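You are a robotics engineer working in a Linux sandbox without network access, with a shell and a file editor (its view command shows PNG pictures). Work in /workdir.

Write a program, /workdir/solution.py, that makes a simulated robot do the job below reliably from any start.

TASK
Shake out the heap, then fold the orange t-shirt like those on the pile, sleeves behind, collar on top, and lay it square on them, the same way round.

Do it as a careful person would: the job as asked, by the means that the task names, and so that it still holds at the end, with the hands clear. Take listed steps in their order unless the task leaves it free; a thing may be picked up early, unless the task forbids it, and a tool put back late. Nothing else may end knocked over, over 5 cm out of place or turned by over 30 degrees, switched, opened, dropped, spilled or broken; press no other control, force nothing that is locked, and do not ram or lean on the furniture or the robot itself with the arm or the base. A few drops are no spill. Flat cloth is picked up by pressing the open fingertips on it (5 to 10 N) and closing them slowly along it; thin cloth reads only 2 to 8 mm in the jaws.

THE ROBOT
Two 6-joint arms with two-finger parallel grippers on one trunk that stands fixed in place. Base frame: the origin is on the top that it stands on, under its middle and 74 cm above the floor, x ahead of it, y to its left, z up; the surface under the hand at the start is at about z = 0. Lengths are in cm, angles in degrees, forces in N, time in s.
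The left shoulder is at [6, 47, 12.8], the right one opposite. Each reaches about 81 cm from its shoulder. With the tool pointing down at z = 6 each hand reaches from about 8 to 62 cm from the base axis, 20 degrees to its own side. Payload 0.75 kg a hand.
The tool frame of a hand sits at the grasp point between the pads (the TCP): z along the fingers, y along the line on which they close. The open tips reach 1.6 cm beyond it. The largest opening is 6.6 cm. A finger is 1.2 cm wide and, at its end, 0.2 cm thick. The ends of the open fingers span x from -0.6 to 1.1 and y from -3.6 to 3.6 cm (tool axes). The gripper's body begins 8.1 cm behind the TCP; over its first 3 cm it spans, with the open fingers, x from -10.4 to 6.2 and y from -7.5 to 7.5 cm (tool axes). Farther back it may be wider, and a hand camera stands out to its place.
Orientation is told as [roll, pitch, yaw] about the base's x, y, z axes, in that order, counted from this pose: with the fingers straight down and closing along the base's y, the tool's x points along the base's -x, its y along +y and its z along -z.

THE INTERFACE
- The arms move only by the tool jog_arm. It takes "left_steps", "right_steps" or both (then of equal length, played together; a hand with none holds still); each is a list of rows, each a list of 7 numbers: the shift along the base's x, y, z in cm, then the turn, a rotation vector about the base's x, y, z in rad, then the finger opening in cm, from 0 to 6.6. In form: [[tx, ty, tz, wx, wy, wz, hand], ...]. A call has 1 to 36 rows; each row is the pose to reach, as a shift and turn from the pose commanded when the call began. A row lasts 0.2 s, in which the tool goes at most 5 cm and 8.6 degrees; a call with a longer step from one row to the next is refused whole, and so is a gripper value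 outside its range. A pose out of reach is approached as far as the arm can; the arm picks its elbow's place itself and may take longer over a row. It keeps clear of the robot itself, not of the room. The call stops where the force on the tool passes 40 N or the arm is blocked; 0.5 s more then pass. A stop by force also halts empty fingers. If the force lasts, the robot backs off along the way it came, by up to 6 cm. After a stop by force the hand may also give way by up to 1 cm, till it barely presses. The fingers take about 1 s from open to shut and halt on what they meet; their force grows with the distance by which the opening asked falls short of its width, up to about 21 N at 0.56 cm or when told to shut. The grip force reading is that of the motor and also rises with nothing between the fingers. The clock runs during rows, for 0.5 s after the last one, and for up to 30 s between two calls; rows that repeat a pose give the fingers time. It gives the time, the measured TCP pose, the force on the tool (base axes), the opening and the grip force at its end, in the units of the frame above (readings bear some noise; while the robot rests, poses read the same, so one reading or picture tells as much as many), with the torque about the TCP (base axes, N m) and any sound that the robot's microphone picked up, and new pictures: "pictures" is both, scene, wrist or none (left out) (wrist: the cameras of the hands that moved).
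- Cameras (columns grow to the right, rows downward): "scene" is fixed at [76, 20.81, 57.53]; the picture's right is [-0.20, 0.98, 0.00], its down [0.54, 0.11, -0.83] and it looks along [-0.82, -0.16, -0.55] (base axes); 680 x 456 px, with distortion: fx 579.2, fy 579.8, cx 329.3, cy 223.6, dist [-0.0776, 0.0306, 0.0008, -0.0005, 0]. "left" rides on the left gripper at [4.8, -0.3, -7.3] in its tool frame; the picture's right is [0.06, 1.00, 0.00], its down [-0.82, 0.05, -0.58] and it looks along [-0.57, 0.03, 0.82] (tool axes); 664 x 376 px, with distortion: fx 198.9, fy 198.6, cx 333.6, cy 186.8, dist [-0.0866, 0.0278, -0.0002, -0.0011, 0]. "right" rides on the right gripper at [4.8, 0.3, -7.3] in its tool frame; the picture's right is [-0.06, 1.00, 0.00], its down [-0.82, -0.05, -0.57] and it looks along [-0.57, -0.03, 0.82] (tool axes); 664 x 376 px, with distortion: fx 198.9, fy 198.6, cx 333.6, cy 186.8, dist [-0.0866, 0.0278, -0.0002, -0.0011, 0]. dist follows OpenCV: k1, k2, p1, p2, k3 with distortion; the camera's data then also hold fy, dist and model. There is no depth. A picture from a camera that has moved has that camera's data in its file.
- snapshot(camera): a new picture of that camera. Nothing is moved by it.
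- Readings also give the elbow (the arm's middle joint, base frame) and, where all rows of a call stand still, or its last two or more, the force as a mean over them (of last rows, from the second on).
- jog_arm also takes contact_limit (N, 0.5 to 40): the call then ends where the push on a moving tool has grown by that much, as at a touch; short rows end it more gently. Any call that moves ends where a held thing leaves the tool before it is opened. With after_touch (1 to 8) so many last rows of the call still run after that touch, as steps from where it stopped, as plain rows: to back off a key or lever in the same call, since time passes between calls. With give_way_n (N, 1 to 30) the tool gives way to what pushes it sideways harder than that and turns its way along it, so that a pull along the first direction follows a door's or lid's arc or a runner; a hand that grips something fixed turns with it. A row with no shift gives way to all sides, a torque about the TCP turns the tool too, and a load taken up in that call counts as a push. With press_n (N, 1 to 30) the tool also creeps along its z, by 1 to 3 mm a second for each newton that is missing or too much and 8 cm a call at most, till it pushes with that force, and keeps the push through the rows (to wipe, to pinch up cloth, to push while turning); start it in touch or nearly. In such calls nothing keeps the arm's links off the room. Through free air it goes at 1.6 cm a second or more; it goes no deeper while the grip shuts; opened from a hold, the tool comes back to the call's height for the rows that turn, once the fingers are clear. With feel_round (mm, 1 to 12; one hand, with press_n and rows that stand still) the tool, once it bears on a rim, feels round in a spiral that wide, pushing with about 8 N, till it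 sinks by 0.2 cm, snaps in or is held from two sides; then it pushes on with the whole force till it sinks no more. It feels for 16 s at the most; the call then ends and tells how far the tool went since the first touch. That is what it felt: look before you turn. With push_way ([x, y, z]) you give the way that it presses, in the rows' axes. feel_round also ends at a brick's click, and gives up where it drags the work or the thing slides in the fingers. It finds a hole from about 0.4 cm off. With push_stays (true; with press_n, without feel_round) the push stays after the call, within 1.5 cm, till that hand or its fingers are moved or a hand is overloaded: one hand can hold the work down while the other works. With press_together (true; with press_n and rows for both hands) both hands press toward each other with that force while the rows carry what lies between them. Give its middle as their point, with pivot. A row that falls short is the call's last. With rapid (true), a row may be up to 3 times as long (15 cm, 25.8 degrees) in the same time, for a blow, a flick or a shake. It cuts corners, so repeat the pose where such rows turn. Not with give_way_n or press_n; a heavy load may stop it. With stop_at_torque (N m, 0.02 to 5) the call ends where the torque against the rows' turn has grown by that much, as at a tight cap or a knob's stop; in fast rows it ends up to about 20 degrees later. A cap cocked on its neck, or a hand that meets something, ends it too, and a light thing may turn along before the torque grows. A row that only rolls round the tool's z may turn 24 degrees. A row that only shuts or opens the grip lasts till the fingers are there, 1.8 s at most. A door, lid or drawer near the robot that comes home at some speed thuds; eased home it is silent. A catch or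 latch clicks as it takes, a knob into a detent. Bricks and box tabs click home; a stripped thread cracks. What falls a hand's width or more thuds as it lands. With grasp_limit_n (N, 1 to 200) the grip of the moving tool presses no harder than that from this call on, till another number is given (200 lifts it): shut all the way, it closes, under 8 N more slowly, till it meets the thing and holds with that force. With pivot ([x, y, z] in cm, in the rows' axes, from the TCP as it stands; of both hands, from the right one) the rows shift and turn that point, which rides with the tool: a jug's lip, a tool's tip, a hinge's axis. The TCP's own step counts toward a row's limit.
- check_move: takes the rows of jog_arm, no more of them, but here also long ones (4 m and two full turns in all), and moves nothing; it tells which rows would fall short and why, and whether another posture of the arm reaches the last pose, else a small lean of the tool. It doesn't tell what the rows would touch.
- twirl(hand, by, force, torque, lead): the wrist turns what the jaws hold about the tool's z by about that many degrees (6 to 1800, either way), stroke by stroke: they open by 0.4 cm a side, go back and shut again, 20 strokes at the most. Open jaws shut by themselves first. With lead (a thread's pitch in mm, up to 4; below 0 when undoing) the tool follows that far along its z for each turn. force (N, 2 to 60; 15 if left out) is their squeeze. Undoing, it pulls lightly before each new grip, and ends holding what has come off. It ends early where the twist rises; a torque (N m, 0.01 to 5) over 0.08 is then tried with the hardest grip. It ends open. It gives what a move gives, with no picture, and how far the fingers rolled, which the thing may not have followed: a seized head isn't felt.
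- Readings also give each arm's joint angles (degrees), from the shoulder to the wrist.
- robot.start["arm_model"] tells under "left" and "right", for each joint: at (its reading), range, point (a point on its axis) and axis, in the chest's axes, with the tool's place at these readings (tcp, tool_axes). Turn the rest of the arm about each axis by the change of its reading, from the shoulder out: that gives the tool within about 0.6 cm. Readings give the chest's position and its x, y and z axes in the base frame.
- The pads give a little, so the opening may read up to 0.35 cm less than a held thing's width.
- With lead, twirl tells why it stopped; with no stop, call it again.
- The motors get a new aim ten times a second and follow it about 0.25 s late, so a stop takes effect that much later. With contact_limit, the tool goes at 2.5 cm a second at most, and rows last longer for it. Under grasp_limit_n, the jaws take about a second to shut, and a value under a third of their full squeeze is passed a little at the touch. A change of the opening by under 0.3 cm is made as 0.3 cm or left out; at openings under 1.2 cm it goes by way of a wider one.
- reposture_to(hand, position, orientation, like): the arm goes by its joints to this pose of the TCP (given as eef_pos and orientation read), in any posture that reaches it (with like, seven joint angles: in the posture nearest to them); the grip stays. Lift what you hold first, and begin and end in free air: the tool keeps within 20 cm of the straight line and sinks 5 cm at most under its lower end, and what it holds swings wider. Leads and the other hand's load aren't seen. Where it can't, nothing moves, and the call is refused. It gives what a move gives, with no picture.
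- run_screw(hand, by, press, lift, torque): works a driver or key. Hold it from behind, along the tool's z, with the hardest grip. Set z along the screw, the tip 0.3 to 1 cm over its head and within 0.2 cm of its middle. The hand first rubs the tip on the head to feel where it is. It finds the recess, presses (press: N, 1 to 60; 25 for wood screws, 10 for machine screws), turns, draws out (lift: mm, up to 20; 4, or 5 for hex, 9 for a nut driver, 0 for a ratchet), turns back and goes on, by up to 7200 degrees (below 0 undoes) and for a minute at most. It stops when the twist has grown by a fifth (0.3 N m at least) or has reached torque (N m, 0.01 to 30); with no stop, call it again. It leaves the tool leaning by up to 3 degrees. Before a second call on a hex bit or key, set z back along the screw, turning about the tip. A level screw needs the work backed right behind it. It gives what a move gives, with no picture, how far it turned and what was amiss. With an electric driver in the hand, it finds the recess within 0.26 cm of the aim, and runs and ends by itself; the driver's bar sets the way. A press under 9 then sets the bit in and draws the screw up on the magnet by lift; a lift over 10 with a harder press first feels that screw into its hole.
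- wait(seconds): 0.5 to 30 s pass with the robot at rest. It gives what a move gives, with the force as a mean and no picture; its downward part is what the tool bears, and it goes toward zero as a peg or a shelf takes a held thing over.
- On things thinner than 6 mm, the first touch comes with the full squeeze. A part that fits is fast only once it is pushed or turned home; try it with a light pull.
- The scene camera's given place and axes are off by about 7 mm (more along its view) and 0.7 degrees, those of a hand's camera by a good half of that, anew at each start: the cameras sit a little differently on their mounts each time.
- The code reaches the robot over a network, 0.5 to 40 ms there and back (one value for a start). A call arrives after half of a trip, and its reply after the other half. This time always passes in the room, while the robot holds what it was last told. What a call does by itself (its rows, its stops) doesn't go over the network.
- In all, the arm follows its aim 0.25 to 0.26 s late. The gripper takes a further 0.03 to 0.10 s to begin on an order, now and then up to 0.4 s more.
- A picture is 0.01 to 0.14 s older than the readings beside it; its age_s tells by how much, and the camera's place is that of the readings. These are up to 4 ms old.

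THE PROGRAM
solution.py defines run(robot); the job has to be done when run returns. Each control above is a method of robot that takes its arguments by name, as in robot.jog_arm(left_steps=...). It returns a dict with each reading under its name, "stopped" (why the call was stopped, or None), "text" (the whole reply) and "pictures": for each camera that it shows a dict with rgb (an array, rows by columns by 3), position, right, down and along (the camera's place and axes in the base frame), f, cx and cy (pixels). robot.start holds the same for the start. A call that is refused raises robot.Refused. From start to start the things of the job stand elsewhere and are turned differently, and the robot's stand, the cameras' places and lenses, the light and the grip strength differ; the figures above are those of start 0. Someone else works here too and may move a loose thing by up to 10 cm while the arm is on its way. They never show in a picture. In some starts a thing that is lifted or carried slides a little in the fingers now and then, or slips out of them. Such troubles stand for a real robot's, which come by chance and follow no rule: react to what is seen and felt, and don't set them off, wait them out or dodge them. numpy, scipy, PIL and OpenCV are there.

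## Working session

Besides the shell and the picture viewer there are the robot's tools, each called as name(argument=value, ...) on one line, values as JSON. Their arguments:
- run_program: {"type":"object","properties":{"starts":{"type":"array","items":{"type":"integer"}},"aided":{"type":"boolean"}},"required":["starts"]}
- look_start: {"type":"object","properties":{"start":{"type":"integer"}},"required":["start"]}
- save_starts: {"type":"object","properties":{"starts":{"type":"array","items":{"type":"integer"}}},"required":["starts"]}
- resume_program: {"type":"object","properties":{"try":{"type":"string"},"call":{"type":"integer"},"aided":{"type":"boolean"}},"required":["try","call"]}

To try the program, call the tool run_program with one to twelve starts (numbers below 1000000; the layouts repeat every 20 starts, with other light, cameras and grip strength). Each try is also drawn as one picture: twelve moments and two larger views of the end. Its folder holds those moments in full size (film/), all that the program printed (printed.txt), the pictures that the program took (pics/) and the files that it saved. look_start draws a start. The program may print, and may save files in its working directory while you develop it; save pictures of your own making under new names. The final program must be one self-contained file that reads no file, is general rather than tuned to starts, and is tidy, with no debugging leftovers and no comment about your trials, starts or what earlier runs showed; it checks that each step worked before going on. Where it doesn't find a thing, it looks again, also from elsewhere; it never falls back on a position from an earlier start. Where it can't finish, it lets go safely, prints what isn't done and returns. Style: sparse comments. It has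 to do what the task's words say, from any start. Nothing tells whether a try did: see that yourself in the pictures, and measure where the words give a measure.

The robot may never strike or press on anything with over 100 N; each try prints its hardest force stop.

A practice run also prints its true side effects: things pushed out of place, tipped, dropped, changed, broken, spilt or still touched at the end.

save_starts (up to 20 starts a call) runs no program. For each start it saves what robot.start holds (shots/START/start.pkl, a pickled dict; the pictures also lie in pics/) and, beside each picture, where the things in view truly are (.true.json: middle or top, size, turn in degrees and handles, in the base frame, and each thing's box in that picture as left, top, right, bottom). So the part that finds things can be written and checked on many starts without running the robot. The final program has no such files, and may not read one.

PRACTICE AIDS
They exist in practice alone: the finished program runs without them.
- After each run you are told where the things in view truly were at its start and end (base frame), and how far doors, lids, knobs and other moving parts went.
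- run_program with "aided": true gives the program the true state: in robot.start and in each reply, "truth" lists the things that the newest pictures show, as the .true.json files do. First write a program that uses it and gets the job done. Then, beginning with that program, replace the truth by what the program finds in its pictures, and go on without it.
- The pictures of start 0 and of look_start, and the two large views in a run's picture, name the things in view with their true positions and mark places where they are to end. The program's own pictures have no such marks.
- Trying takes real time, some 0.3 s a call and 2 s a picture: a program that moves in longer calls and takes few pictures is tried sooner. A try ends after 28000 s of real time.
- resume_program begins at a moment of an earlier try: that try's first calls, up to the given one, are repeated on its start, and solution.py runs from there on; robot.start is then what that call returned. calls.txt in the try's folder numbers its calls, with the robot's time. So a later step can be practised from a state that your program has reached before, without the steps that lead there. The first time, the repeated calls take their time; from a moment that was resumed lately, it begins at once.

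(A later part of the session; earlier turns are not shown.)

```bash
cd /workdir && cat src/a_head.py src/b_arms.py; cat tools/build.sh; cat src/z1.py; cat src/y_dev.py
```

```text
"""Shakes out the orange t-shirt, folds it and lays it on the pile of folded ones."""
import re
from collections import namedtuple
from contextlib import suppress
from itertools import permutations

import cv2
import numpy as np
from scipy.optimize import least_squares
from scipy.spatial import cKDTree
from scipy.spatial.transform import Rotation

HANDS = ('left', 'right')
SIDE = {'left': 1, 'right': -1}
OTHER = {'left': 'right', 'right': 'left'}
UP = np.array([0.0, 0.0, 1.0])
LAST_START, GIVE_UP = 1300, 1900  # s on the robot's clock: the job isn't begun anew, the shirt isn't spread any more


class Trouble(Exception):
    """A step did not work; the job goes on from a new look."""


class Slip(Trouble):
    """The jaws do not hold the cloth."""


class Lost(Trouble):
    """No part of the shirt lies free on the table."""


# ---------------------------------------------------------------- geometry

def unit(degrees):
    return np.array([np.cos(np.radians(degrees)), np.sin(np.radians(degrees))])


def heading(d):
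    return np.degrees(np.arctan2(d[1], d[0]))


def wrap(degrees, period=360):
    return (degrees + period / 2) % period - period / 2


def norm(v):
    return np.linalg.norm(v, axis=-1)


def at(xy, z):
    return np.array([xy[0], xy[1], z], float)


def place(pose, points):
    """From (along, across) of a pose (x, y, heading) to the base frame."""
    points = np.asarray(points, float)
    return pose[:2] + points[..., :1] * unit(pose[2]) + points[..., 1:] * unit(pose[2] + 90)


def within(pose, xy):
    d = np.asarray(xy, float) - pose[:2]
    return np.stack([d @ unit(pose[2]), d @ unit(pose[2] + 90)], -1)


def rectangle(pose, length, width):
    return place(pose, np.array([[-1, -1], [1, -1], [1, 1], [-1, 1]]) * [length / 2, width / 2])


def resample(polygon, gap):
    p = np.r_[polygon, polygon[:1]]
    s = np.r_[0, np.cumsum(norm(np.diff(p, axis=0)))]
    t = np.arange(0, s[-1], gap)
    return np.c_[np.interp(t, s, p[:, 0]), np.interp(t, s, p[:, 1])]


# ---------------------------------------------------------------- arms

SHOULDER = {h: np.array([6, 47 * SIDE[h], 12.8]) for h in HANDS}
UPPER_ARM, FOREARM, WRIST, LONGEST = 30.59, 30.0, 19.97, 76.0
FINGERS_DOWN = np.diag([-1.0, 1.0, -1.0])
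GRIPPER_BODY = np.array([[x, y, z] for x, y in ((-10.4, -3.5), (-10.4, 3.5), (6.2, -3.5), (6.2, 3.5),
                                                (-3, -7.5), (-3, 7.5), (3, -7.5), (3, 7.5)) for z in (-8.1, -12)])
TILTS = Rotation.from_rotvec([[0, 0, 0]] + [[*(np.radians(m) * unit(a)), 0] for m in range(2, 102, 2)
                                            for a in range(0, 360, 15)]).as_matrix()
Way = namedtuple('Way', 'position rotation opening rows', defaults=(None, None, None, 1))


def tool(yaw, lean=0):
    """Jaws level and across the direction yaw, the fingers leaning forward along it."""
    return Rotation.from_euler('ZY', [yaw, -lean], degrees=True).as_matrix() @ FINGERS_DOWN


def azimuth(hand, p):
    return heading(np.asarray(p)[:2] - SHOULDER[hand][:2])


def turn_between(A, B):
    return Rotation.from_matrix(B @ A.T).as_rotvec()


def blend(a, b, share):
    turn = Rotation.from_rotvec(turn_between(a.rotation, b.rotation) * share).as_matrix()
    return Way(a.position + (b.position - a.position) * share, turn @ a.rotation,
               a.opening + (b.opening - a.opening) * share)


def subdivide(stages, step, turn):
    """Rows of at most this step and turn through stages that each hold a Way for every moving hand."""
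    rows = stages[:1]
    for a, b in zip(stages, stages[1:]):
        n = max(max(norm(b[h].position - a[h].position) / step, b[h].rows,
                    np.degrees(norm(turn_between(a[h].rotation, b[h].rotation))) / turn) for h in b)
        n = int(np.ceil(n - 1e-6))
        rows += [{h: blend(a[h], b[h], i / n) for h in b} for i in range(1, n + 1)]
    return rows


class Arm:
    """The joints of one arm. They stand off their readings by offsets that the hand's camera reveals."""

    def __init__(self, hand):
        self.side, self.shoulder, self.offsets = SIDE[hand], SHOULDER[hand], np.zeros(6)

    def joints(self, p, R):
        w = p - WRIST * R[..., 2] - self.shoulder
        swing = np.arctan2(w[..., 1], w[..., 0])
        bend = np.arccos(np.clip((norm(w) ** 2 - UPPER_ARM ** 2 - FOREARM ** 2) / (2 * UPPER_ARM * FOREARM), -1, 1))
        rise = np.arctan2(norm(w[..., :2]), w[..., 2])
        rise -= np.arctan2(FOREARM * np.sin(bend), UPPER_ARM + FOREARM * np.cos(bend))
        M = Rotation.from_euler('ZY', np.stack([swing, rise + bend], -1)).inv().as_matrix() @ R
        twist, roll = np.arctan2(M[..., 1, 2], M[..., 0, 2]), np.arctan2(M[..., 2, 1], -M[..., 2, 0])
        return np.degrees(np.stack([swing, rise, bend, twist, np.arccos(np.clip(M[..., 2, 2], -1, 1)), roll], -1))

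    def pose(self, q):
        upper, fore = Rotation.from_euler('ZY', [[q[0], q[1]], [q[0], q[1] + q[2]]], degrees=True).as_matrix()
        R = fore @ Rotation.from_euler('ZYZ', q[3:], degrees=True).as_matrix()
        return self.shoulder + UPPER_ARM * upper[:, 2] + FOREARM * fore[:, 2] + WRIST * R[:, 2], R

    def as_true(self, p, R):
        return self.pose(self.joints(p, R) + self.offsets)

    def as_read(self, p, R):
        return self.pose(self.joints(p, R) - self.offsets)

    def can_take(self, p, R, margin=0.0, partner=None):
        """Which of the rotations R the arm can take at p, keeping to its side of a partner hand."""
        swing, rise, bend, twist, pitch, roll = (self.joints(p, R) - self.offsets).T
        good = (swing * self.side > margin - 75) & (rise < 77) & (bend > 22 + 6 * margin) & (bend < 158)
        good &= (np.abs(twist) < 100) & (pitch > 13) & (pitch < 120 - 2 * margin) & (np.abs(roll) < 165 - 10 * margin)
        if partner is not None:
            gap = (partner - p) * [1, 1, 0]
            good &= (gap @ R @ GRIPPER_BODY.T).max(1) < norm(gap) * (norm(gap) / 2 - 0.5 - 0.5 * min(margin, 1))
        return good

    def nearest_rotation(self, p, R, partner=None):
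        """R, leant as little as lets the arm reach p with room to spare; more is spared up high."""
        spare = np.clip((p[2] - 8) / 8, 0, 2.6)
        if self.can_take(p, R[None], spare, partner)[0]:
            return R
        tilted = R @ TILTS
        for margin in (spare, spare / 2, 0):
            good = self.can_take(p, tilted, margin, partner)
            if good.any():
                return tilted[good.argmax()]
        raise Trouble('a pose is out of reach')

    def halfway(self, a, b):
        """A stop between two Ways, if the wrist has to roll the long way round."""
        first, last = self.joints(*a[:2]), self.joints(*b[:2])
        if abs(last[5] - first[5]) > 150:
            return blend(a, b, 0.5)._replace(rotation=self.pose((first + last) / 2)[1])


class Arms:
    """Moves the hands by their true poses."""

    def __init__(self, robot):
        self.robot, self.reading = robot, robot.start
        self.arm = {h: Arm(h) for h in HANDS}
        self.opening = {h: min(6.6, self.width(h)) if self.width(h) > 2.4 else 0.0 for h in HANDS}

    def read(self, hand):
        turn = Rotation.from_euler('xyz', self.reading[hand + '_orientation'], degrees=True)
        return np.array(self.reading[hand + '_eef_pos'], float), turn.as_matrix() @ FINGERS_DOWN

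    def position(self, hand):
        return self.arm[hand].as_true(*self.read(hand))[0]

    def width(self, hand):
        return self.reading[hand + '_gripper_width']

    def plan(self, ways, step, turn):
        """The rows, as the robot reads poses, with the tools leant where the reach asks for it."""
        stages = [{h: Way(*self.arm[h].as_true(*self.read(h)), self.opening[h]) for h in ways}]
        for k in range(max(map(len, ways.values()))):
            last, stage = stages[-1], {}
            for h, way in ways.items():
                goal = way[k] if k < len(way) else Way()
                stage[h] = Way(*(old if new is None else new for old, new in zip(last[h], goal)))
                stage[h] = stage[h]._replace(position=np.array(stage[h].position, float))
            halves = {h: self.arm[h].halfway(last[h], stage[h]) for h in ways}
            if any(halves.values()):
                stages.append({h: halves[h] or blend(last[h], stage[h], 0.5) for h in ways})
            stages.append(stage)
        rows = []
        for row in subdivide(stages, 0.96 * step, 0.92 * turn)[1:]:
            rows.append({})
            for h, (p, R, opening, _) in row.items():
                if norm(p - stages[0][h].position) > 0.01:
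                    R = self.arm[h].nearest_rotation(p, R, row[OTHER[h]].position if len(row) == 2 else None)
                rows[-1][h] = Way(*self.arm[h].as_read(p, R), opening)
        return rows

    def play(self, rows, step, turn, options):
        """Runs rows till one falls short; gives those that are left."""
        start = {h: Way(*self.read(h), self.opening[h]) for h in rows[0]}
        rows = subdivide([start] + rows, step, turn)[1:]
        while rows:
            part, rows = rows[:36], rows[36:]
            steps = {h + '_steps': [[*map(float, r[h].position - start[h].position),
                                     *map(float, turn_between(start[h].rotation, r[h].rotation)),
                                     float(np.clip(r[h].opening, 0, 6.6))] for r in part] for h in start}
            try:
                self.reading = self.robot.jog_arm(**steps, **options)
            except self.robot.Refused as refusal:
                raise Trouble(str(refusal))
            start = part[-1]
            self.opening.update({h: way.opening for h, way in start.items()})
            if self.reading['stopped']:
                raise (Slip if 'left the tool' in self.reading['stopped'] else Trouble)(self.reading['stopped'])
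            short = re.search(r'out of reach.*?row (\d+)', self.reading['text'])
            if short:
                rest = part[int(short.group(1)):] + rows
                return rest[min(2, len(rest) - 1):]

    def move(self, ways, step=4.7, **options):
        """Takes each hand through its list of Ways."""
        turn = 25 if options.get('rapid') else 8.5
        rows = self.plan(ways, step, turn)
        for _ in range(4):
            rows = self.play(rows, step, turn, options)
            if not rows:
                return self.reading
        raise Trouble('a pose is out of reach')

    def shift(self, shifts, **options):
        return self.move({h: [Way(self.position(h) + d)] for h, d in shifts.items()}, **options)

    def reposture(self, hand, position):
        """Frees an arm that its rows no longer move, by way of its joints."""
        with suppress(self.robot.Refused):
            self.reading = self.robot.reposture_to(hand=hand, position=list(map(float, position)), orientation=[0, 0, 0])


#!/bin/bash
cd /workdir; cat src/[a-x]_*.py > solution.py; [ -n "$1" ] && cat src/y_dev.py src/$1.py >> solution.py; python3 -c "import ast;ast.parse(open('solution.py').read())"
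LAST_START, GIVE_UP = 640, 950
def inspect(job):
    try:
        views = job.look_at(job.pile.pose[:2]); cv2.imwrite('e_top.png', mosaic(views, 6.0)); cv2.imwrite('e_raw.png', views[0].rgb[..., ::-1])
        views = job.look({'left': at(place(job.pile.pose, [-4, -17]), 14)}, -70, 25); cv2.imwrite('e_side.png', views[0].rgb[..., ::-1])
        job.arms.move({'left': [Way(at(job.arms.position('left'), 24))]})
    except Exception as e: log('INSPECT', repr(e))
def run(robot):
    job = Dev(robot)
    try: job.work()
    except Exception:
        import traceback; log('CRASH', traceback.format_exc()); print('CRASH')
    inspect(job); job.px.snap('end'); log('END', job.px.shirt())
# ================================================================ development only
import time, pickle, os
_log = open('log.txt', 'a')
def log(*a): print(*a, file=_log, flush=True)
np.set_printoptions(precision=1, suppress=True)

class Proxy:
    def __init__(s, robot):
        s.r, s.start, s.Refused, s.calls, s.t0, s.tr = robot, robot.start, robot.Refused, 0, time.time(), {}
        s.note(robot.start)
    def note(s, res):
        for t in res.get('truth') or []:
            s.tr[t['name'] + (str(round(t['centre'][2])) if 'folded' in t['name'] else '')] = t
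    def jog_arm(s, **kw):
        import sys
        f = sys._getframe(2)
        while f.f_code.co_name in ('move', 'shift', 'abreast', 'play', 'take_end'): f = f.f_back
        s.calls += 1
        try: res = s.r.jog_arm(**kw)
        except s.Refused as e: log('REFUSED', f.f_code.co_name, e); raise
        s.note(res)
        hs = [h for h in HANDS if h + '_steps' in kw]
        log('#%d [%s] t=%.1f r=%.0f n=%d' % (s.calls, f.f_code.co_name, res['t'], time.time() - s.t0, len(kw[hs[0] + '_steps'])), ' | '.join('%s %s %s F%s w%s' % (h[0], np.array(res[h + '_eef_pos']), np.round(res[h + '_orientation']).astype(int), np.round(res[h + '_ft_force']).astype(int), res[h + '_gripper_width']) for h in hs))
        for l in res['text'].split('\n'):
            if not l.startswith(('t:', 'left_', 'right_', 'chest', 'left joints allow', 'right joints allow', 'stops so far')): log('      >', l)
        return res
    def reposture_to(s, **kw):
        s.calls += 1; log('REPOSTURE', kw); return s.r.reposture_to(**kw)
    def snapshot(s, **kw):
        s.calls += 1; return s.r.snapshot(**kw)
    def snap(s, tag='', cam='scene'):
        res = s.r.snapshot(camera=cam); s.calls += 1; s.note(res)
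        cv2.imwrite('s%03d_%s.png' % (s.calls, tag), res['pictures'][cam]['rgb'][..., ::-1])
    def shirt(s):
        return s.tr.get('orange t-shirt')

def mosaic(views, z, pile=None):
    total = np.zeros(GX.shape); acc = np.zeros(GX.shape + (3,))
    for v in views:
        im = cv2.remap(np.dstack([v.rgb, v.clear]).astype(np.float32), *v.project(np.dstack([GX, GY, np.full_like(GX, z)])), cv2.INTER_LINEAR)
        seen = im[..., 3] > .99
        if pile: seen &= ~hidden_by(v, pile, z)
        h = v.p[2] - z; steep = h * h / (h * h + (GX - v.p[0]) ** 2 + (GY - v.p[1]) ** 2)
        w = np.minimum(cv2.distanceTransform(seen.astype(np.uint8), cv2.DIST_L2, 3) / 10, 1) * steep ** 6 / h ** 2
        total += w; acc += im[..., :3] * w[..., None]
    return np.clip(acc / np.maximum(total, 1e-15)[..., None], 0, 255).astype(np.uint8)[..., ::-1].copy()

_from_above = from_above
LAST = {}
def from_above(views, z, pile=None):
    LAST.update(views=views, z=z, pile=pile)
    return _from_above(views, z, pile)

class Dev(Folder):
    def __init__(s, robot):
        s.px = Proxy(robot); super().__init__(s.px); s.name = None
    def dump(s):
        if s.name: pickle.dump(s.data, open(s.name + '.pkl', 'wb'))
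    def survey(s, z=0.6):
        sight = super().survey(z); t = s.px.shirt()
        s.name = 'o%03d' % s.px.calls
        cv2.imwrite(s.name + '.png', mosaic(LAST['views'], LAST['z'], LAST['pile']))
        pose, score = match_pattern(sight.mask) if z < .7 else (np.zeros(3), 0)
        s.data = dict(mask=sight.mask, print=sight.face_up, pose=pose, score=score, truth=t, mat=s.mat, pile=tuple(s.pile), lane=s.lane, marks=[])
        s.dump(); b = block_round(sight.mask, 0, 0)
        log('SURVEY', s.name, 'area %.0f up %d' % (area(sight.mask), sight.face_up), *(('score %.2f' % score, pose, 'flaws %.0f %.0f' % flaws(sight.mask, pose)) if z < .7 else (b.pose, np.array(b[1:3]), 'fill %.2f' % fill_of(sight.mask, b))), t and (t['lies_open'], t['top_z']))
        return sight
    def set_down(s, touches, *a, **k):
        if s.name and touches and all(touches.values()):
            s.data['marks'] += [(h, t.point, t.rotation[:2, 1]) for h, t in touches.items()]; s.dump()
        return super().set_down(touches, *a, **k)
    def find_pile(s):
        r = super().find_pile()
        t = max([t for t in s.px.tr.values() if 'folded' in t['name']], key=lambda t: t['centre'][2], default=None)
        log('PILE', s.pile.pose, np.array(s.pile[1:]), 'true', t and (t['centre'], t['yaw'] + 90))
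        cv2.imwrite('q%03d.png' % s.px.calls, mosaic(LAST['views'], LAST['z']))
        return r
    def abreast(s, half, stops, *a, **k):
        import sys
        super().abreast(half, stops, *a, **k)
        if sys._getframe(1).f_code.co_name == 'lay_on_pile' and (len(stops) == 3 or stops[0][0] == 13 or stops[0][2] == 35):
            s.px.snap('hang'); t = s.px.shirt(); log('HANG', stops[-1], [s.arms.position(h).round(2).tolist() for h in HANDS], t and t.get('neck'))
    def misfit(s, model):
        r = None
        try: r = super().misfit(model); return r
        finally:
            cv2.imwrite('q%03d.png' % s.px.calls, mosaic(LAST['views'], LAST['z']))
            s.px.snap('laid'); log('LAID', r and (round(r[0], 1), r[1], r[2].pose), s.px.shirt())
    def print_shows(s):
        r = super().print_shows(); cv2.imwrite('w%03d.png' % s.px.calls, mosaic(LAST['views'], LAST['z'], LAST['pile'])); log('WATCH', r); return r
    def put_down(s):
        import sys
        log('TROUBLE', repr(sys.exc_info()[1])); s.px.snap('trouble'); super().put_down()
    def open_further(s, *a):
        r = super().open_further(*a); log('STEP', len(s.taken), s.taken[-1]); return r
    def find_places(s):
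        super().find_places(); log('PLACES', s.mat, s.arms.arm['left'].offsets, s.arms.arm['right'].offsets, s.pile)
    def fold_edge(s, mask, pose, *a):
        log('FOLD', np.array(a, float)); return super().fold_edge(mask, pose, *a)
    def let_go(s, wipes):
        import sys
        who = sys._getframe(1).f_code.co_name
        if who == 'lay_on_pile' or (who == 'carry_over' and len(wipes) == 2):
            s.px.snap('pre_' + who); t = s.px.shirt(); log('PRE', who, [s.arms.position(h).round(2).tolist() for h in HANDS], t and t.get('neck'))
        return super().let_go(wipes)
```

```bash
cd /workdir && cat src/e_job.py src/f_steps.py
```

```text
# ---------------------------------------------------------------- looking and handling

STANCE_ANGLES = np.array([(yaw, lean) for yaw in range(-180, 180, 6) for lean in (-24, -12, 0, 8, 16, 24, 30, 36, 42, 48)])
STANCES = np.array([tool(*angles) for angles in STANCE_ANGLES])
Touch = namedtuple('Touch', 'point rotation cost')
Sight = namedtuple('Sight', 'mask face_up')


class Workplace:
    """Where the mat, the pile and the shirt are."""

    def __init__(self, robot):
        self.arms = Arms(robot)
        self.mat = self.pile = self.home = None
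        self.lane = self.skew = 0.0

    def look(self, spots, inward=0, lean=0):
        ways = {h: [Way(spot, tool(-inward * SIDE[h], lean), 6.6)] for h, spot in spots.items()}
        pictures = self.arms.move(ways, pictures='wrist')['pictures']
        return [View(pictures[h], self.arms.arm[h], self.arms.read(h)) for h in spots]

    def look_over_mat(self):
        stops = [{'left': (25, self.lane + 14, 32), 'right': (18, self.lane - 14, 31)},
                 {'left': (41, self.lane + 14, 24), 'right': (46, self.lane - 14, 24)}]
        return [view for stop in stops[::1 if self.arms.position('left')[0] < 33 else -1] for view in self.look(stop)]

    def find_places(self):
        views = [View(self.arms.robot.snapshot(camera='scene')['pictures']['scene'])] + self.look_over_mat()
        views += self.look({h: (35, 14 * SIDE[h], 24) for h in HANDS}, 90, 30)
        for doubt in (4, 1, 0.6, 0.6):
            self.mat = calibrate(views, doubt=doubt)
            for arm in self.arms.arm.values():
                fit_offsets(arm, views)
        above = self.find_pile()
        aside = self.look({'left': at(self.pile.pose[:2] - [7, 16], 30)})
        calibrate(aside, self.mat)
        self.pile = pile_in(above, print_height(above + aside, self.pile)) or self.pile

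    def look_at(self, spot):
        views = self.look({'left': at(np.subtract(spot, [7, 0]), 37)})
        calibrate(views, self.mat)
        return views

    def find_pile(self):
        """Looks for the pile till it lies right under the camera; gives that view."""
        elsewhere = [(30, 34), (32, 18), (30, 46), (40, 32), (22, 28)]
        spot = self.pile.pose[:2] if self.pile else elsewhere.pop(0)
        for _ in range(9):
            views = self.look_at(spot)
            pile = pile_in(views, self.pile.height, self.pile.pose[2]) if self.pile else pile_in(views, 4.0)
            if pile and norm(pile.pose[:2] - spot) < 4.5:
                self.pile = self.pile._replace(pose=pile.pose) if self.pile else pile
                return views
            if not pile and not elsewhere:
                break
            spot = pile.pose[:2] if pile else elsewhere.pop(0)
        raise Trouble('the pile is not in view')

    def survey(self, z=0.6):
        views = self.look_over_mat()
        calibrate(views, self.mat)
        things, white = from_above(views, z, self.pile)
        beside_pile = filled(rectangle(self.pile.pose, self.pile.length + 4.5, self.pile.width + 5))
        if any(area(thing & beside_pile) > 8 for thing in things) or len(things) > 1:
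            with suppress(Trouble):
                self.find_pile()
                things, white = from_above(views, z, self.pile)
        if not things:
            raise Lost('the shirt is not in view')
        return Sight(things[0], area(white & shrink(things[0], disc(1))) > 6)


class Hands(Workplace):
    """Ways to handle cloth."""

    def parked(self, hand):
        return [Way(at(self.arms.position(hand), max(self.arms.position(hand)[2], 16))),
                Way((28, self.lane + 36 * SIDE[hand], 28), tool(-20 * SIDE[hand]))]

    def stance(self, hand, xy, yaw, partner=None, period=360, strict=1.0):
        """The best way to set a hand's tips on the cloth at xy, facing about yaw; None if there is none."""
        arm, spot = self.arms.arm[hand], at(xy, 0.3)
        partner = None if partner is None else at(partner, 0)
        good = arm.can_take(spot + UP, STANCES, 1, partner) & arm.can_take(spot + 7 * UP, STANCES, 0.3, partner)
        body = spot + (GRIPPER_BODY - [0, 0, 1.6]) @ STANCES.transpose(0, 2, 1)
        across = within(self.mat, body[..., :2])[..., 1]
        beside = ((across < -self.mat[4] / 2 - 2) & (body[..., 2] < 9.5)) | ((across > self.mat[4] / 2 - 1) & (body[..., 2] < 6.5))
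        good &= ~beside.any(1)
        cost = strict * np.abs(wrap(STANCE_ANGLES[:, 0] - yaw, period)) + 0.6 * np.abs(STANCE_ANGLES[:, 1])
        cost += 0.1 * np.abs(wrap(STANCE_ANGLES[:, 0] - azimuth(hand, xy)))
        best = np.where(good, cost, np.inf).argmin()
        return Touch(np.array(xy, float), STANCES[best], cost[best]) if good[best] else None

    def facing(self, p, q, strict=1.0):
        """Touches for both hands at two points, facing each other; None if they can't be had."""
        options = []
        for left, right in ((p, q), (q, p)):
            if left[1] > right[1] - 3:
                pair = {'left': self.stance('left', left, heading(right - left), right, strict=strict),
                        'right': self.stance('right', right, heading(left - right), left, strict=strict)}
                if all(pair.values()):
                    options.append(pair)
        return min(options, key=lambda pair: sum(t.cost for t in pair.values()), default=None)

    def set_down(self, touches, opening, height=0.6):
        if not touches or not all(touches.values()):
            raise Trouble('the shirt is out of reach')
        ways, goals = {h: self.parked(h) for h in HANDS}, {}
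        for h, t in touches.items():
            goals[h] = Way(at(t.point, height) - 1.6 * t.rotation[:, 2], t.rotation)
            ways[h] = [Way(at(self.arms.position(h), max(self.arms.position(h)[2], 12))),
                       Way(goals[h].position + 10 * UP, t.rotation, opening), Way(goals[h].position + 3 * UP)]
        self.arms.move(ways)
        self.arms.move({h: [goal] for h, goal in goals.items()}, step=2.5)

    def pinch(self, choices, opening=4.5, height=0.6):
        """Gathers the cloth between the fingertips, at one choice of touches after another; gives the places held."""
        for touches, push in zip(choices, (5, 7, 8)):
            self.set_down(touches, opening, height)
            for _ in range(3):
                with suppress(Slip):  # cloth that gathers in the closing jaws can pass for a slip
                    self.arms.move({h: [Way(rows=3), Way(opening=0, rows=5), Way()] for h in touches},
                                   press_n=push, grasp_limit_n=6)
                    break
            with suppress(Slip):
                self.arms.shift({h: 3 * UP for h in touches}, step=1.6)
            if all(map(self.holds, touches)):
                return {h: touch.point for h, touch in touches.items()}
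            self.arms.move({h: [Way(at(self.arms.position(h), height + 2)), Way(opening=opening)] for h in touches})
        raise Slip('the jaws catch no cloth')

    def holds(self, hand):
        return self.arms.opening[hand] < 1 and self.arms.width(hand) > 0.07

    def check_grip(self, hands):
        if not all(map(self.holds, hands)):
            raise Slip('the shirt slipped out of the jaws')

    def let_go(self, wipes):
        """Opens the jaws, wipes the cloth off them the given way and rises."""
        ways = {}
        for h, wipe in wipes.items():
            p, share = self.arms.position(h), 1.5 / max(norm(wipe), 1.5)
            # The hand gives way as it opens, so that the rear finger does not shove the cloth into a wave.
            ways[h] = [Way(p + at(share * wipe, 0.3), opening=3, rows=3), Way(p + at(wipe, 0.8), rows=4), Way(p + at(wipe, 12))]
        self.arms.move(ways)

    def carry_over(self, goals, wipe):
        """Takes what the hands hold over an arc to these points and leaves it there."""
        ways, wipes = {}, {}
        for h, goal in goals.items():
            p = self.arms.position(h)
            d, angles = goal - p, np.linspace(0, np.pi, 11)[1:]
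            ways[h] = [Way(p + d * (1 - np.cos(t)) / 2 + UP * 0.4 * norm(d) * np.sin(t)) for t in angles]
            wipes[h] = wipe * unit(heading(d))
        self.arms.move(ways)
        self.check_grip(goals)
        self.let_go(wipes)

    def shake(self, hands):
        ways = {h: [Way(self.arms.position(h) - depth * UP) for depth in (10, 10, 0, 0) * 2] for h in hands}
        self.arms.move(ways, step=14, rapid=True)
        self.check_grip(hands)

    def abreast(self, half, stops, line=None, **options):
        """Both hands, this far to either side of a line (else the lane), go through stops of (along, z, lean)."""
        line = np.array([0, self.lane, 0]) if line is None else line
        self.arms.move({h: [Way(at(place(line, [a, half * SIDE[h]]), z), tool(line[2] - 86 * SIDE[h], lean))
                            for a, z, lean in stops] for h in HANDS}, **options)

    def span(self):
        return norm(self.arms.position('left') - self.arms.position('right'))

    def stretch(self):
        """Draws the hands apart till the cloth between them is taut."""
        for turn in range(8):
            hand, before = HANDS[turn % 2], self.span()
            self.arms.move({hand: [Way(rows=8)]}, press_n=2, push_way=[0, SIDE[hand], 0])
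            if self.span() < before + 1.8 or self.span() > 44:
                break

    def shake_out(self, hand, choices, height=0.6):
        """Lifts the shirt by one point, shakes it and draws it out along the mat's diagonal."""
        self.pinch([{hand: touch} for touch in choices], height=height)
        side = SIDE[hand]
        top, far = (34, self.lane + 14 * side, 52), (58, self.lane + 14 * side, 45)
        near = (17, side * max(side * self.lane - 12, -12), 3.5)
        self.arms.move({hand: [Way(self.arms.position(hand) + 20 * UP), Way(top, tool(azimuth(hand, top), 60))]})
        self.shake([hand])
        self.arms.move({hand: [Way(far), Way(rows=2), Way(near, tool(-100 * side, 28))]})
        self.let_go({hand: np.zeros(2)})
        return np.array([near[:2], near[:2]])

    def hoist(self, half):
        self.abreast(half, [(30, 46, 55)])
        self.check_grip(HANDS)

    def print_shows(self):
        views = [View(self.arms.reading['pictures'][h], self.arms.arm[h], self.arms.read(h)) for h in HANDS]
        things, white = from_above(views, 0.6, self.pile)
        return sum(area(white & shrink(thing, disc(1)) & (np.abs(GY - self.lane) < 9)) for thing in things) > 8

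    def draw_down(self, half, outward, watch=False):
        """Shakes the hanging shirt and draws it down along the lane; if watched, it stops where the print comes up."""
        self.shake(HANDS)
        start, end, top = (62, 20, 38) if half > 16.2 else (8.5, 54.5, 43) if outward else (62, 14, 43)
        reach, way = LONGEST - np.clip(13.5 - half, 0, 3), np.sign(end - start)
        start = min(start, 6 + np.sqrt(reach ** 2 - (47 + abs(self.lane) - half) ** 2 - (44 - SHOULDER['left'][2]) ** 2))
        first, low = np.array([start, top, 50]), np.array([end - 5 * way, 4.5, 16])
        stops = [(30, 50, 55), (start + 7 * way, 49, 55)] + [(start, 45.5, 55)] * 3 + [first]
        if watch:
            self.abreast(half, stops + [first + 0.72 * (low - first)], pictures='wrist')
            if self.print_shows():
                self.hoist(half)
                return self.draw_down(half, not outward)
        self.abreast(half, ([] if watch else stops) + [low, (end, 2.4, 16)])
        return way

    def spread(self, choices, outward, face_down=False):
        """Lifts the shirt by two points, draws it taut and lays it along the lane, to the robot or outward."""
        self.pinch(choices)
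        half = self.span() / 2 - 0.3
        self.arms.shift({h: 9 * UP for h in HANDS})
        self.hoist(half)
        self.stretch()
        half = self.span() / 2 - 0.3
        self.hoist(half)
        way = self.draw_down(half, outward, face_down and half <= 16.2)
        held = np.array([self.arms.position(h)[:2] for h in HANDS])
        self.let_go({h: np.array([(4.5 if face_down else 2.5) * way, 0.8 * SIDE[h]]) for h in HANDS})
        return held

    def put_down(self):
        """Leaves whatever the hands hold on the mat, and raises them."""
        for _ in range(3):
            holding = [h for h in HANDS if self.holds(h)]
            with suppress(Trouble):
                if holding:
                    self.arms.move({h: [Way(at(self.arms.position(h), 34))] for h in HANDS})
                    self.abreast(np.clip(self.span() / 2, 7, 12), [(44, 30, 40), (24, 5, 28)],
                                 np.array([0, self.lane - 4 * SIDE[holding[0]] * (len(holding) == 1) - 2, 0]))
                self.arms.move({h: [Way(opening=4), Way(at(self.arms.position(h), 24))] for h in HANDS})
                return
        for h in HANDS:
            self.arms.reposture(h, (30, self.lane + 20 * SIDE[h], 24))

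    def push_pile(self, goal):
        """One push toward a pose, with the left hand's open fingers against a side of the pile."""
        pose = self.pile.pose
        self.home = pose if self.home is None else self.home
        d, turn = goal[:2] - pose[:2], wrap(goal[2] - pose[2])
        side = np.sign(d @ unit(pose[2] + 90))
        inward, pushes = pose[2] + 90 * side, np.ceil(norm(d) / 13)
        aside = np.clip(wrap(heading(d) - inward) - turn / 2, -25, 25)
        slant = np.clip(aside, -10, 10)
        run = np.clip(d @ unit(inward + turn / 2 + aside) / pushes, 1.5, 13)
        steer = np.clip(turn / 2 + 2 * (aside - slant) if pushes > 1 else turn + aside - slant, -1.6 * run, 1.6 * run)
        contact = np.array([-self.pile.width / 2 - 1, np.clip(-0.1 * slant - 2.2 * steer / run, -5, 5) - 0.7 * side])
        before, after = np.r_[pose[:2], inward], np.r_[pose[:2] + run * unit(inward + steer / 2 + slant), inward + steer]
        yaw, lean, start = pose[2] - 90 - self.skew, -9 * side, place(before, contact - [3.5, 0])
        with suppress(Trouble):
            self.arms.move({'right': self.parked('right'),
                            'left': [Way(at(start, 16), tool(yaw, lean), 6.6), Way(at(start, 3))]})
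            self.arms.move({'left': [Way(at(place(before, contact), 2.9)),
                                     Way(at(place(after, contact), 2.9), tool(yaw + steer, lean))]}, step=1.2)
            self.pile = self.pile._replace(pose=np.r_[after[:2], pose[2] + steer])
        back, meant = self.arms.position('left') - at(2.5 * unit(inward + steer), 0), self.pile.pose[2]
        self.arms.move({'left': [Way(back), Way(at(back, 18))]})
        self.find_pile()
        self.skew = np.clip(self.skew + 0.6 * wrap(self.pile.pose[2] - meant), -8, 8)

    def slide_pile(self, goal, retreat, near_enough=None):
        """Pushes the pile to a pose; where it arrives askew, it takes a new run from the side of retreat."""
        for _ in range(10):
            along, across = np.abs(within(goal, self.pile.pose[:2]))
            turn = abs(wrap(goal[2] - self.pile.pose[2]))
            if near_enough(self.pile.pose) if near_enough else across < 1.8 and along < 2.8 and turn < 13:
                return
            self.push_pile(goal if across > 1.5 else np.r_[place(goal, [0, 11 * retreat]), goal[2]])
        raise Trouble('the pile could not be slid into place')

    def make_room(self):
        """Chooses the lane on which the shirt is worked, and slides the pile off it if need be."""
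        edge = lambda: rectangle(*self.pile[:3])[:, 1].min()
        lack = self.mat[1] - 3.5 + 23 - edge()
        if lack > 4:
            with suppress(Trouble):
                self.find_pile()
                self.slide_pile(self.pile.pose + [0, lack + 2, 0], 1)
        self.lane = np.clip(min(0, edge() - 24.5), self.mat[1] - 3.5, self.mat[1] + 3.5)

# ---------------------------------------------------------------- opening the shirt out

def distance_to_segment(xy, ends):
    d = ends[1] - ends[0]
    share = np.clip((xy - ends[0]) @ d / (d @ d + 1e-9), 0, 1)
    return norm(xy - ends[0] - share * d)


def tip_near(found, xy):
    return min(found, key=lambda tip: norm(tip.point - xy) + tip.angle / 25)


class Opener(Hands):
    """Takes the shirt up by ever better points, at last by its sleeves and its hem, till it lies flat, face down."""

    def __init__(self, robot):
        super().__init__(robot)
        self.taken = []
        self.chance = np.random.default_rng(0)

    def free_tips(self, mask):
        room = np.array([self.pile.length, self.pile.width]) / 2 + 3.5
        return [tip for tip in tips(mask) if (np.abs(within(self.pile.pose, tip.point)) > room).any()]

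    def whim(self):
        """Varies the choice of holds more and more, so that no poor hold is taken for ever."""
        return self.chance.normal() * np.clip(len(self.taken) - 3, 0, 8) / 8

    def take_tip(self, mask, held):
        """Shakes the shirt out by the sharpest tip that lies far from where it was last held."""
        def worth(tip):
            return (0 if held is None else distance_to_segment(tip.point, held)) - tip.angle / 5 + 4 * self.whim()

        for tip in sorted(self.free_tips(mask), key=worth, reverse=True):
            choices = {h: [self.stance(h, tip.point + inset * tip.inward, heading(tip.inward), period=180, strict=0.3)
                           for inset in (1.8, 3.2)] for h in HANDS}
            able = [h for h in HANDS if choices[h][0]]
            if able:
                hand = min(able, key=lambda h: choices[h][0].cost + norm(tip.point - SHOULDER[h][:2]))
                self.taken.append('tip')
                return self.shake_out(hand, choices[hand])
        raise Lost('no tip of the shirt is within reach')

    def pairs(self, sight, pose, score, held):
        """Kinds of hold with their two tips, the most promising first."""
        found, size = self.free_tips(sight.mask), area(sight.mask)
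        if self.taken[-2:] != ['hem'] * 2 or (sight.face_up and score > 0.6):
            for a, b in hems(sight.mask, pose, score):
                yield 'hem', a, b
            if found and held is not None and self.taken[-1] == 'hem' and size > 950:
                yield 'hem', *(tip_near(found, xy) for xy in held)
        sharp = [tip for tip in found if tip.angle < 150]
        if sharp and self.taken[-2:] != ['sleeves'] * 2 and self.taken[-1] != 'tip' and score > 0.32 and size > 600:
            cuffs = place(pose, [[9, 22], [9, -22]])
            a, b = (tip_near(sharp, cuff) for cuff in cuffs)
            off, length = norm(cuffs - [a.point, b.point]).max(), norm(a.point - b.point)
            if (off < 6 and length > 34) or (score > 0.45 and off < 10 and length > 31):
                yield 'sleeves', a, b
        if found and held is not None and self.taken[-4:] != ['far'] * 4 and (size > 480 or self.taken[-1] == 'tip'):
            ends = [tip_near(found, xy) for xy in held]
            found.sort(key=lambda tip: tip.angle / 12 - distance_to_segment(tip.point, held) + 3 * self.whim())
            for far in found[:3]:
                for end in sorted(ends, key=lambda tip: norm(tip.point - far.point)):
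                    if norm(end.point - far.point) > 21:
                        yield 'far', far, end

    def open_further(self, sight, pose, score, held):
        """Takes the shirt up and lays it down once more; gives the points at which it was let go."""
        for kind, a, b in self.pairs(sight, pose, score, held) if self.taken else ():
            insets, strict = ((2.2, 3.4), 1.0) if kind == 'hem' else ((1.8, 3.2), 0.5)
            choices = [self.facing(a.point + inset * a.inward, b.point + inset * b.inward, strict) for inset in insets]
            if choices[0]:
                self.taken.append(kind)
                left, right = (choices[0][h].point for h in HANDS)
                lies_beyond = (points(sight.mask).mean(0) - right) @ unit(heading(left - right) - 90) > 0
                return self.spread(choices, outward=lies_beyond == sight.face_up, face_down=kind == 'hem')
        return self.take_tip(sight.mask, held)

    def open_out(self):
        held = None
        while self.arms.reading['t'] < GIVE_UP:
            self.make_room()
            sight = self.survey()
            pose, score = match_pattern(sight.mask)
            missing, extra = flaws(sight.mask, pose)
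            placed = abs(wrap(pose[2], 180)) < 20 and abs(pose[0] - 35) < 7 and abs(pose[1] - self.lane) < 6
            slack = 6 * min(self.taken.count('hem'), 4)
            flat = missing < 32 + slack and extra < 15 and area(sight.mask) > 1240 - 2 * slack
            sleeves_out = min(len(sleeve(sight.mask, pose, side)) for side in (1, -1)) * CELL ** 2 > 14.5 - slack / 4
            if self.taken and placed and flat and sleeves_out and not sight.face_up:
                return sight.mask, pose
            held = self.open_further(sight, pose, score, held)
        raise Trouble('the shirt could not be spread out flat')
```

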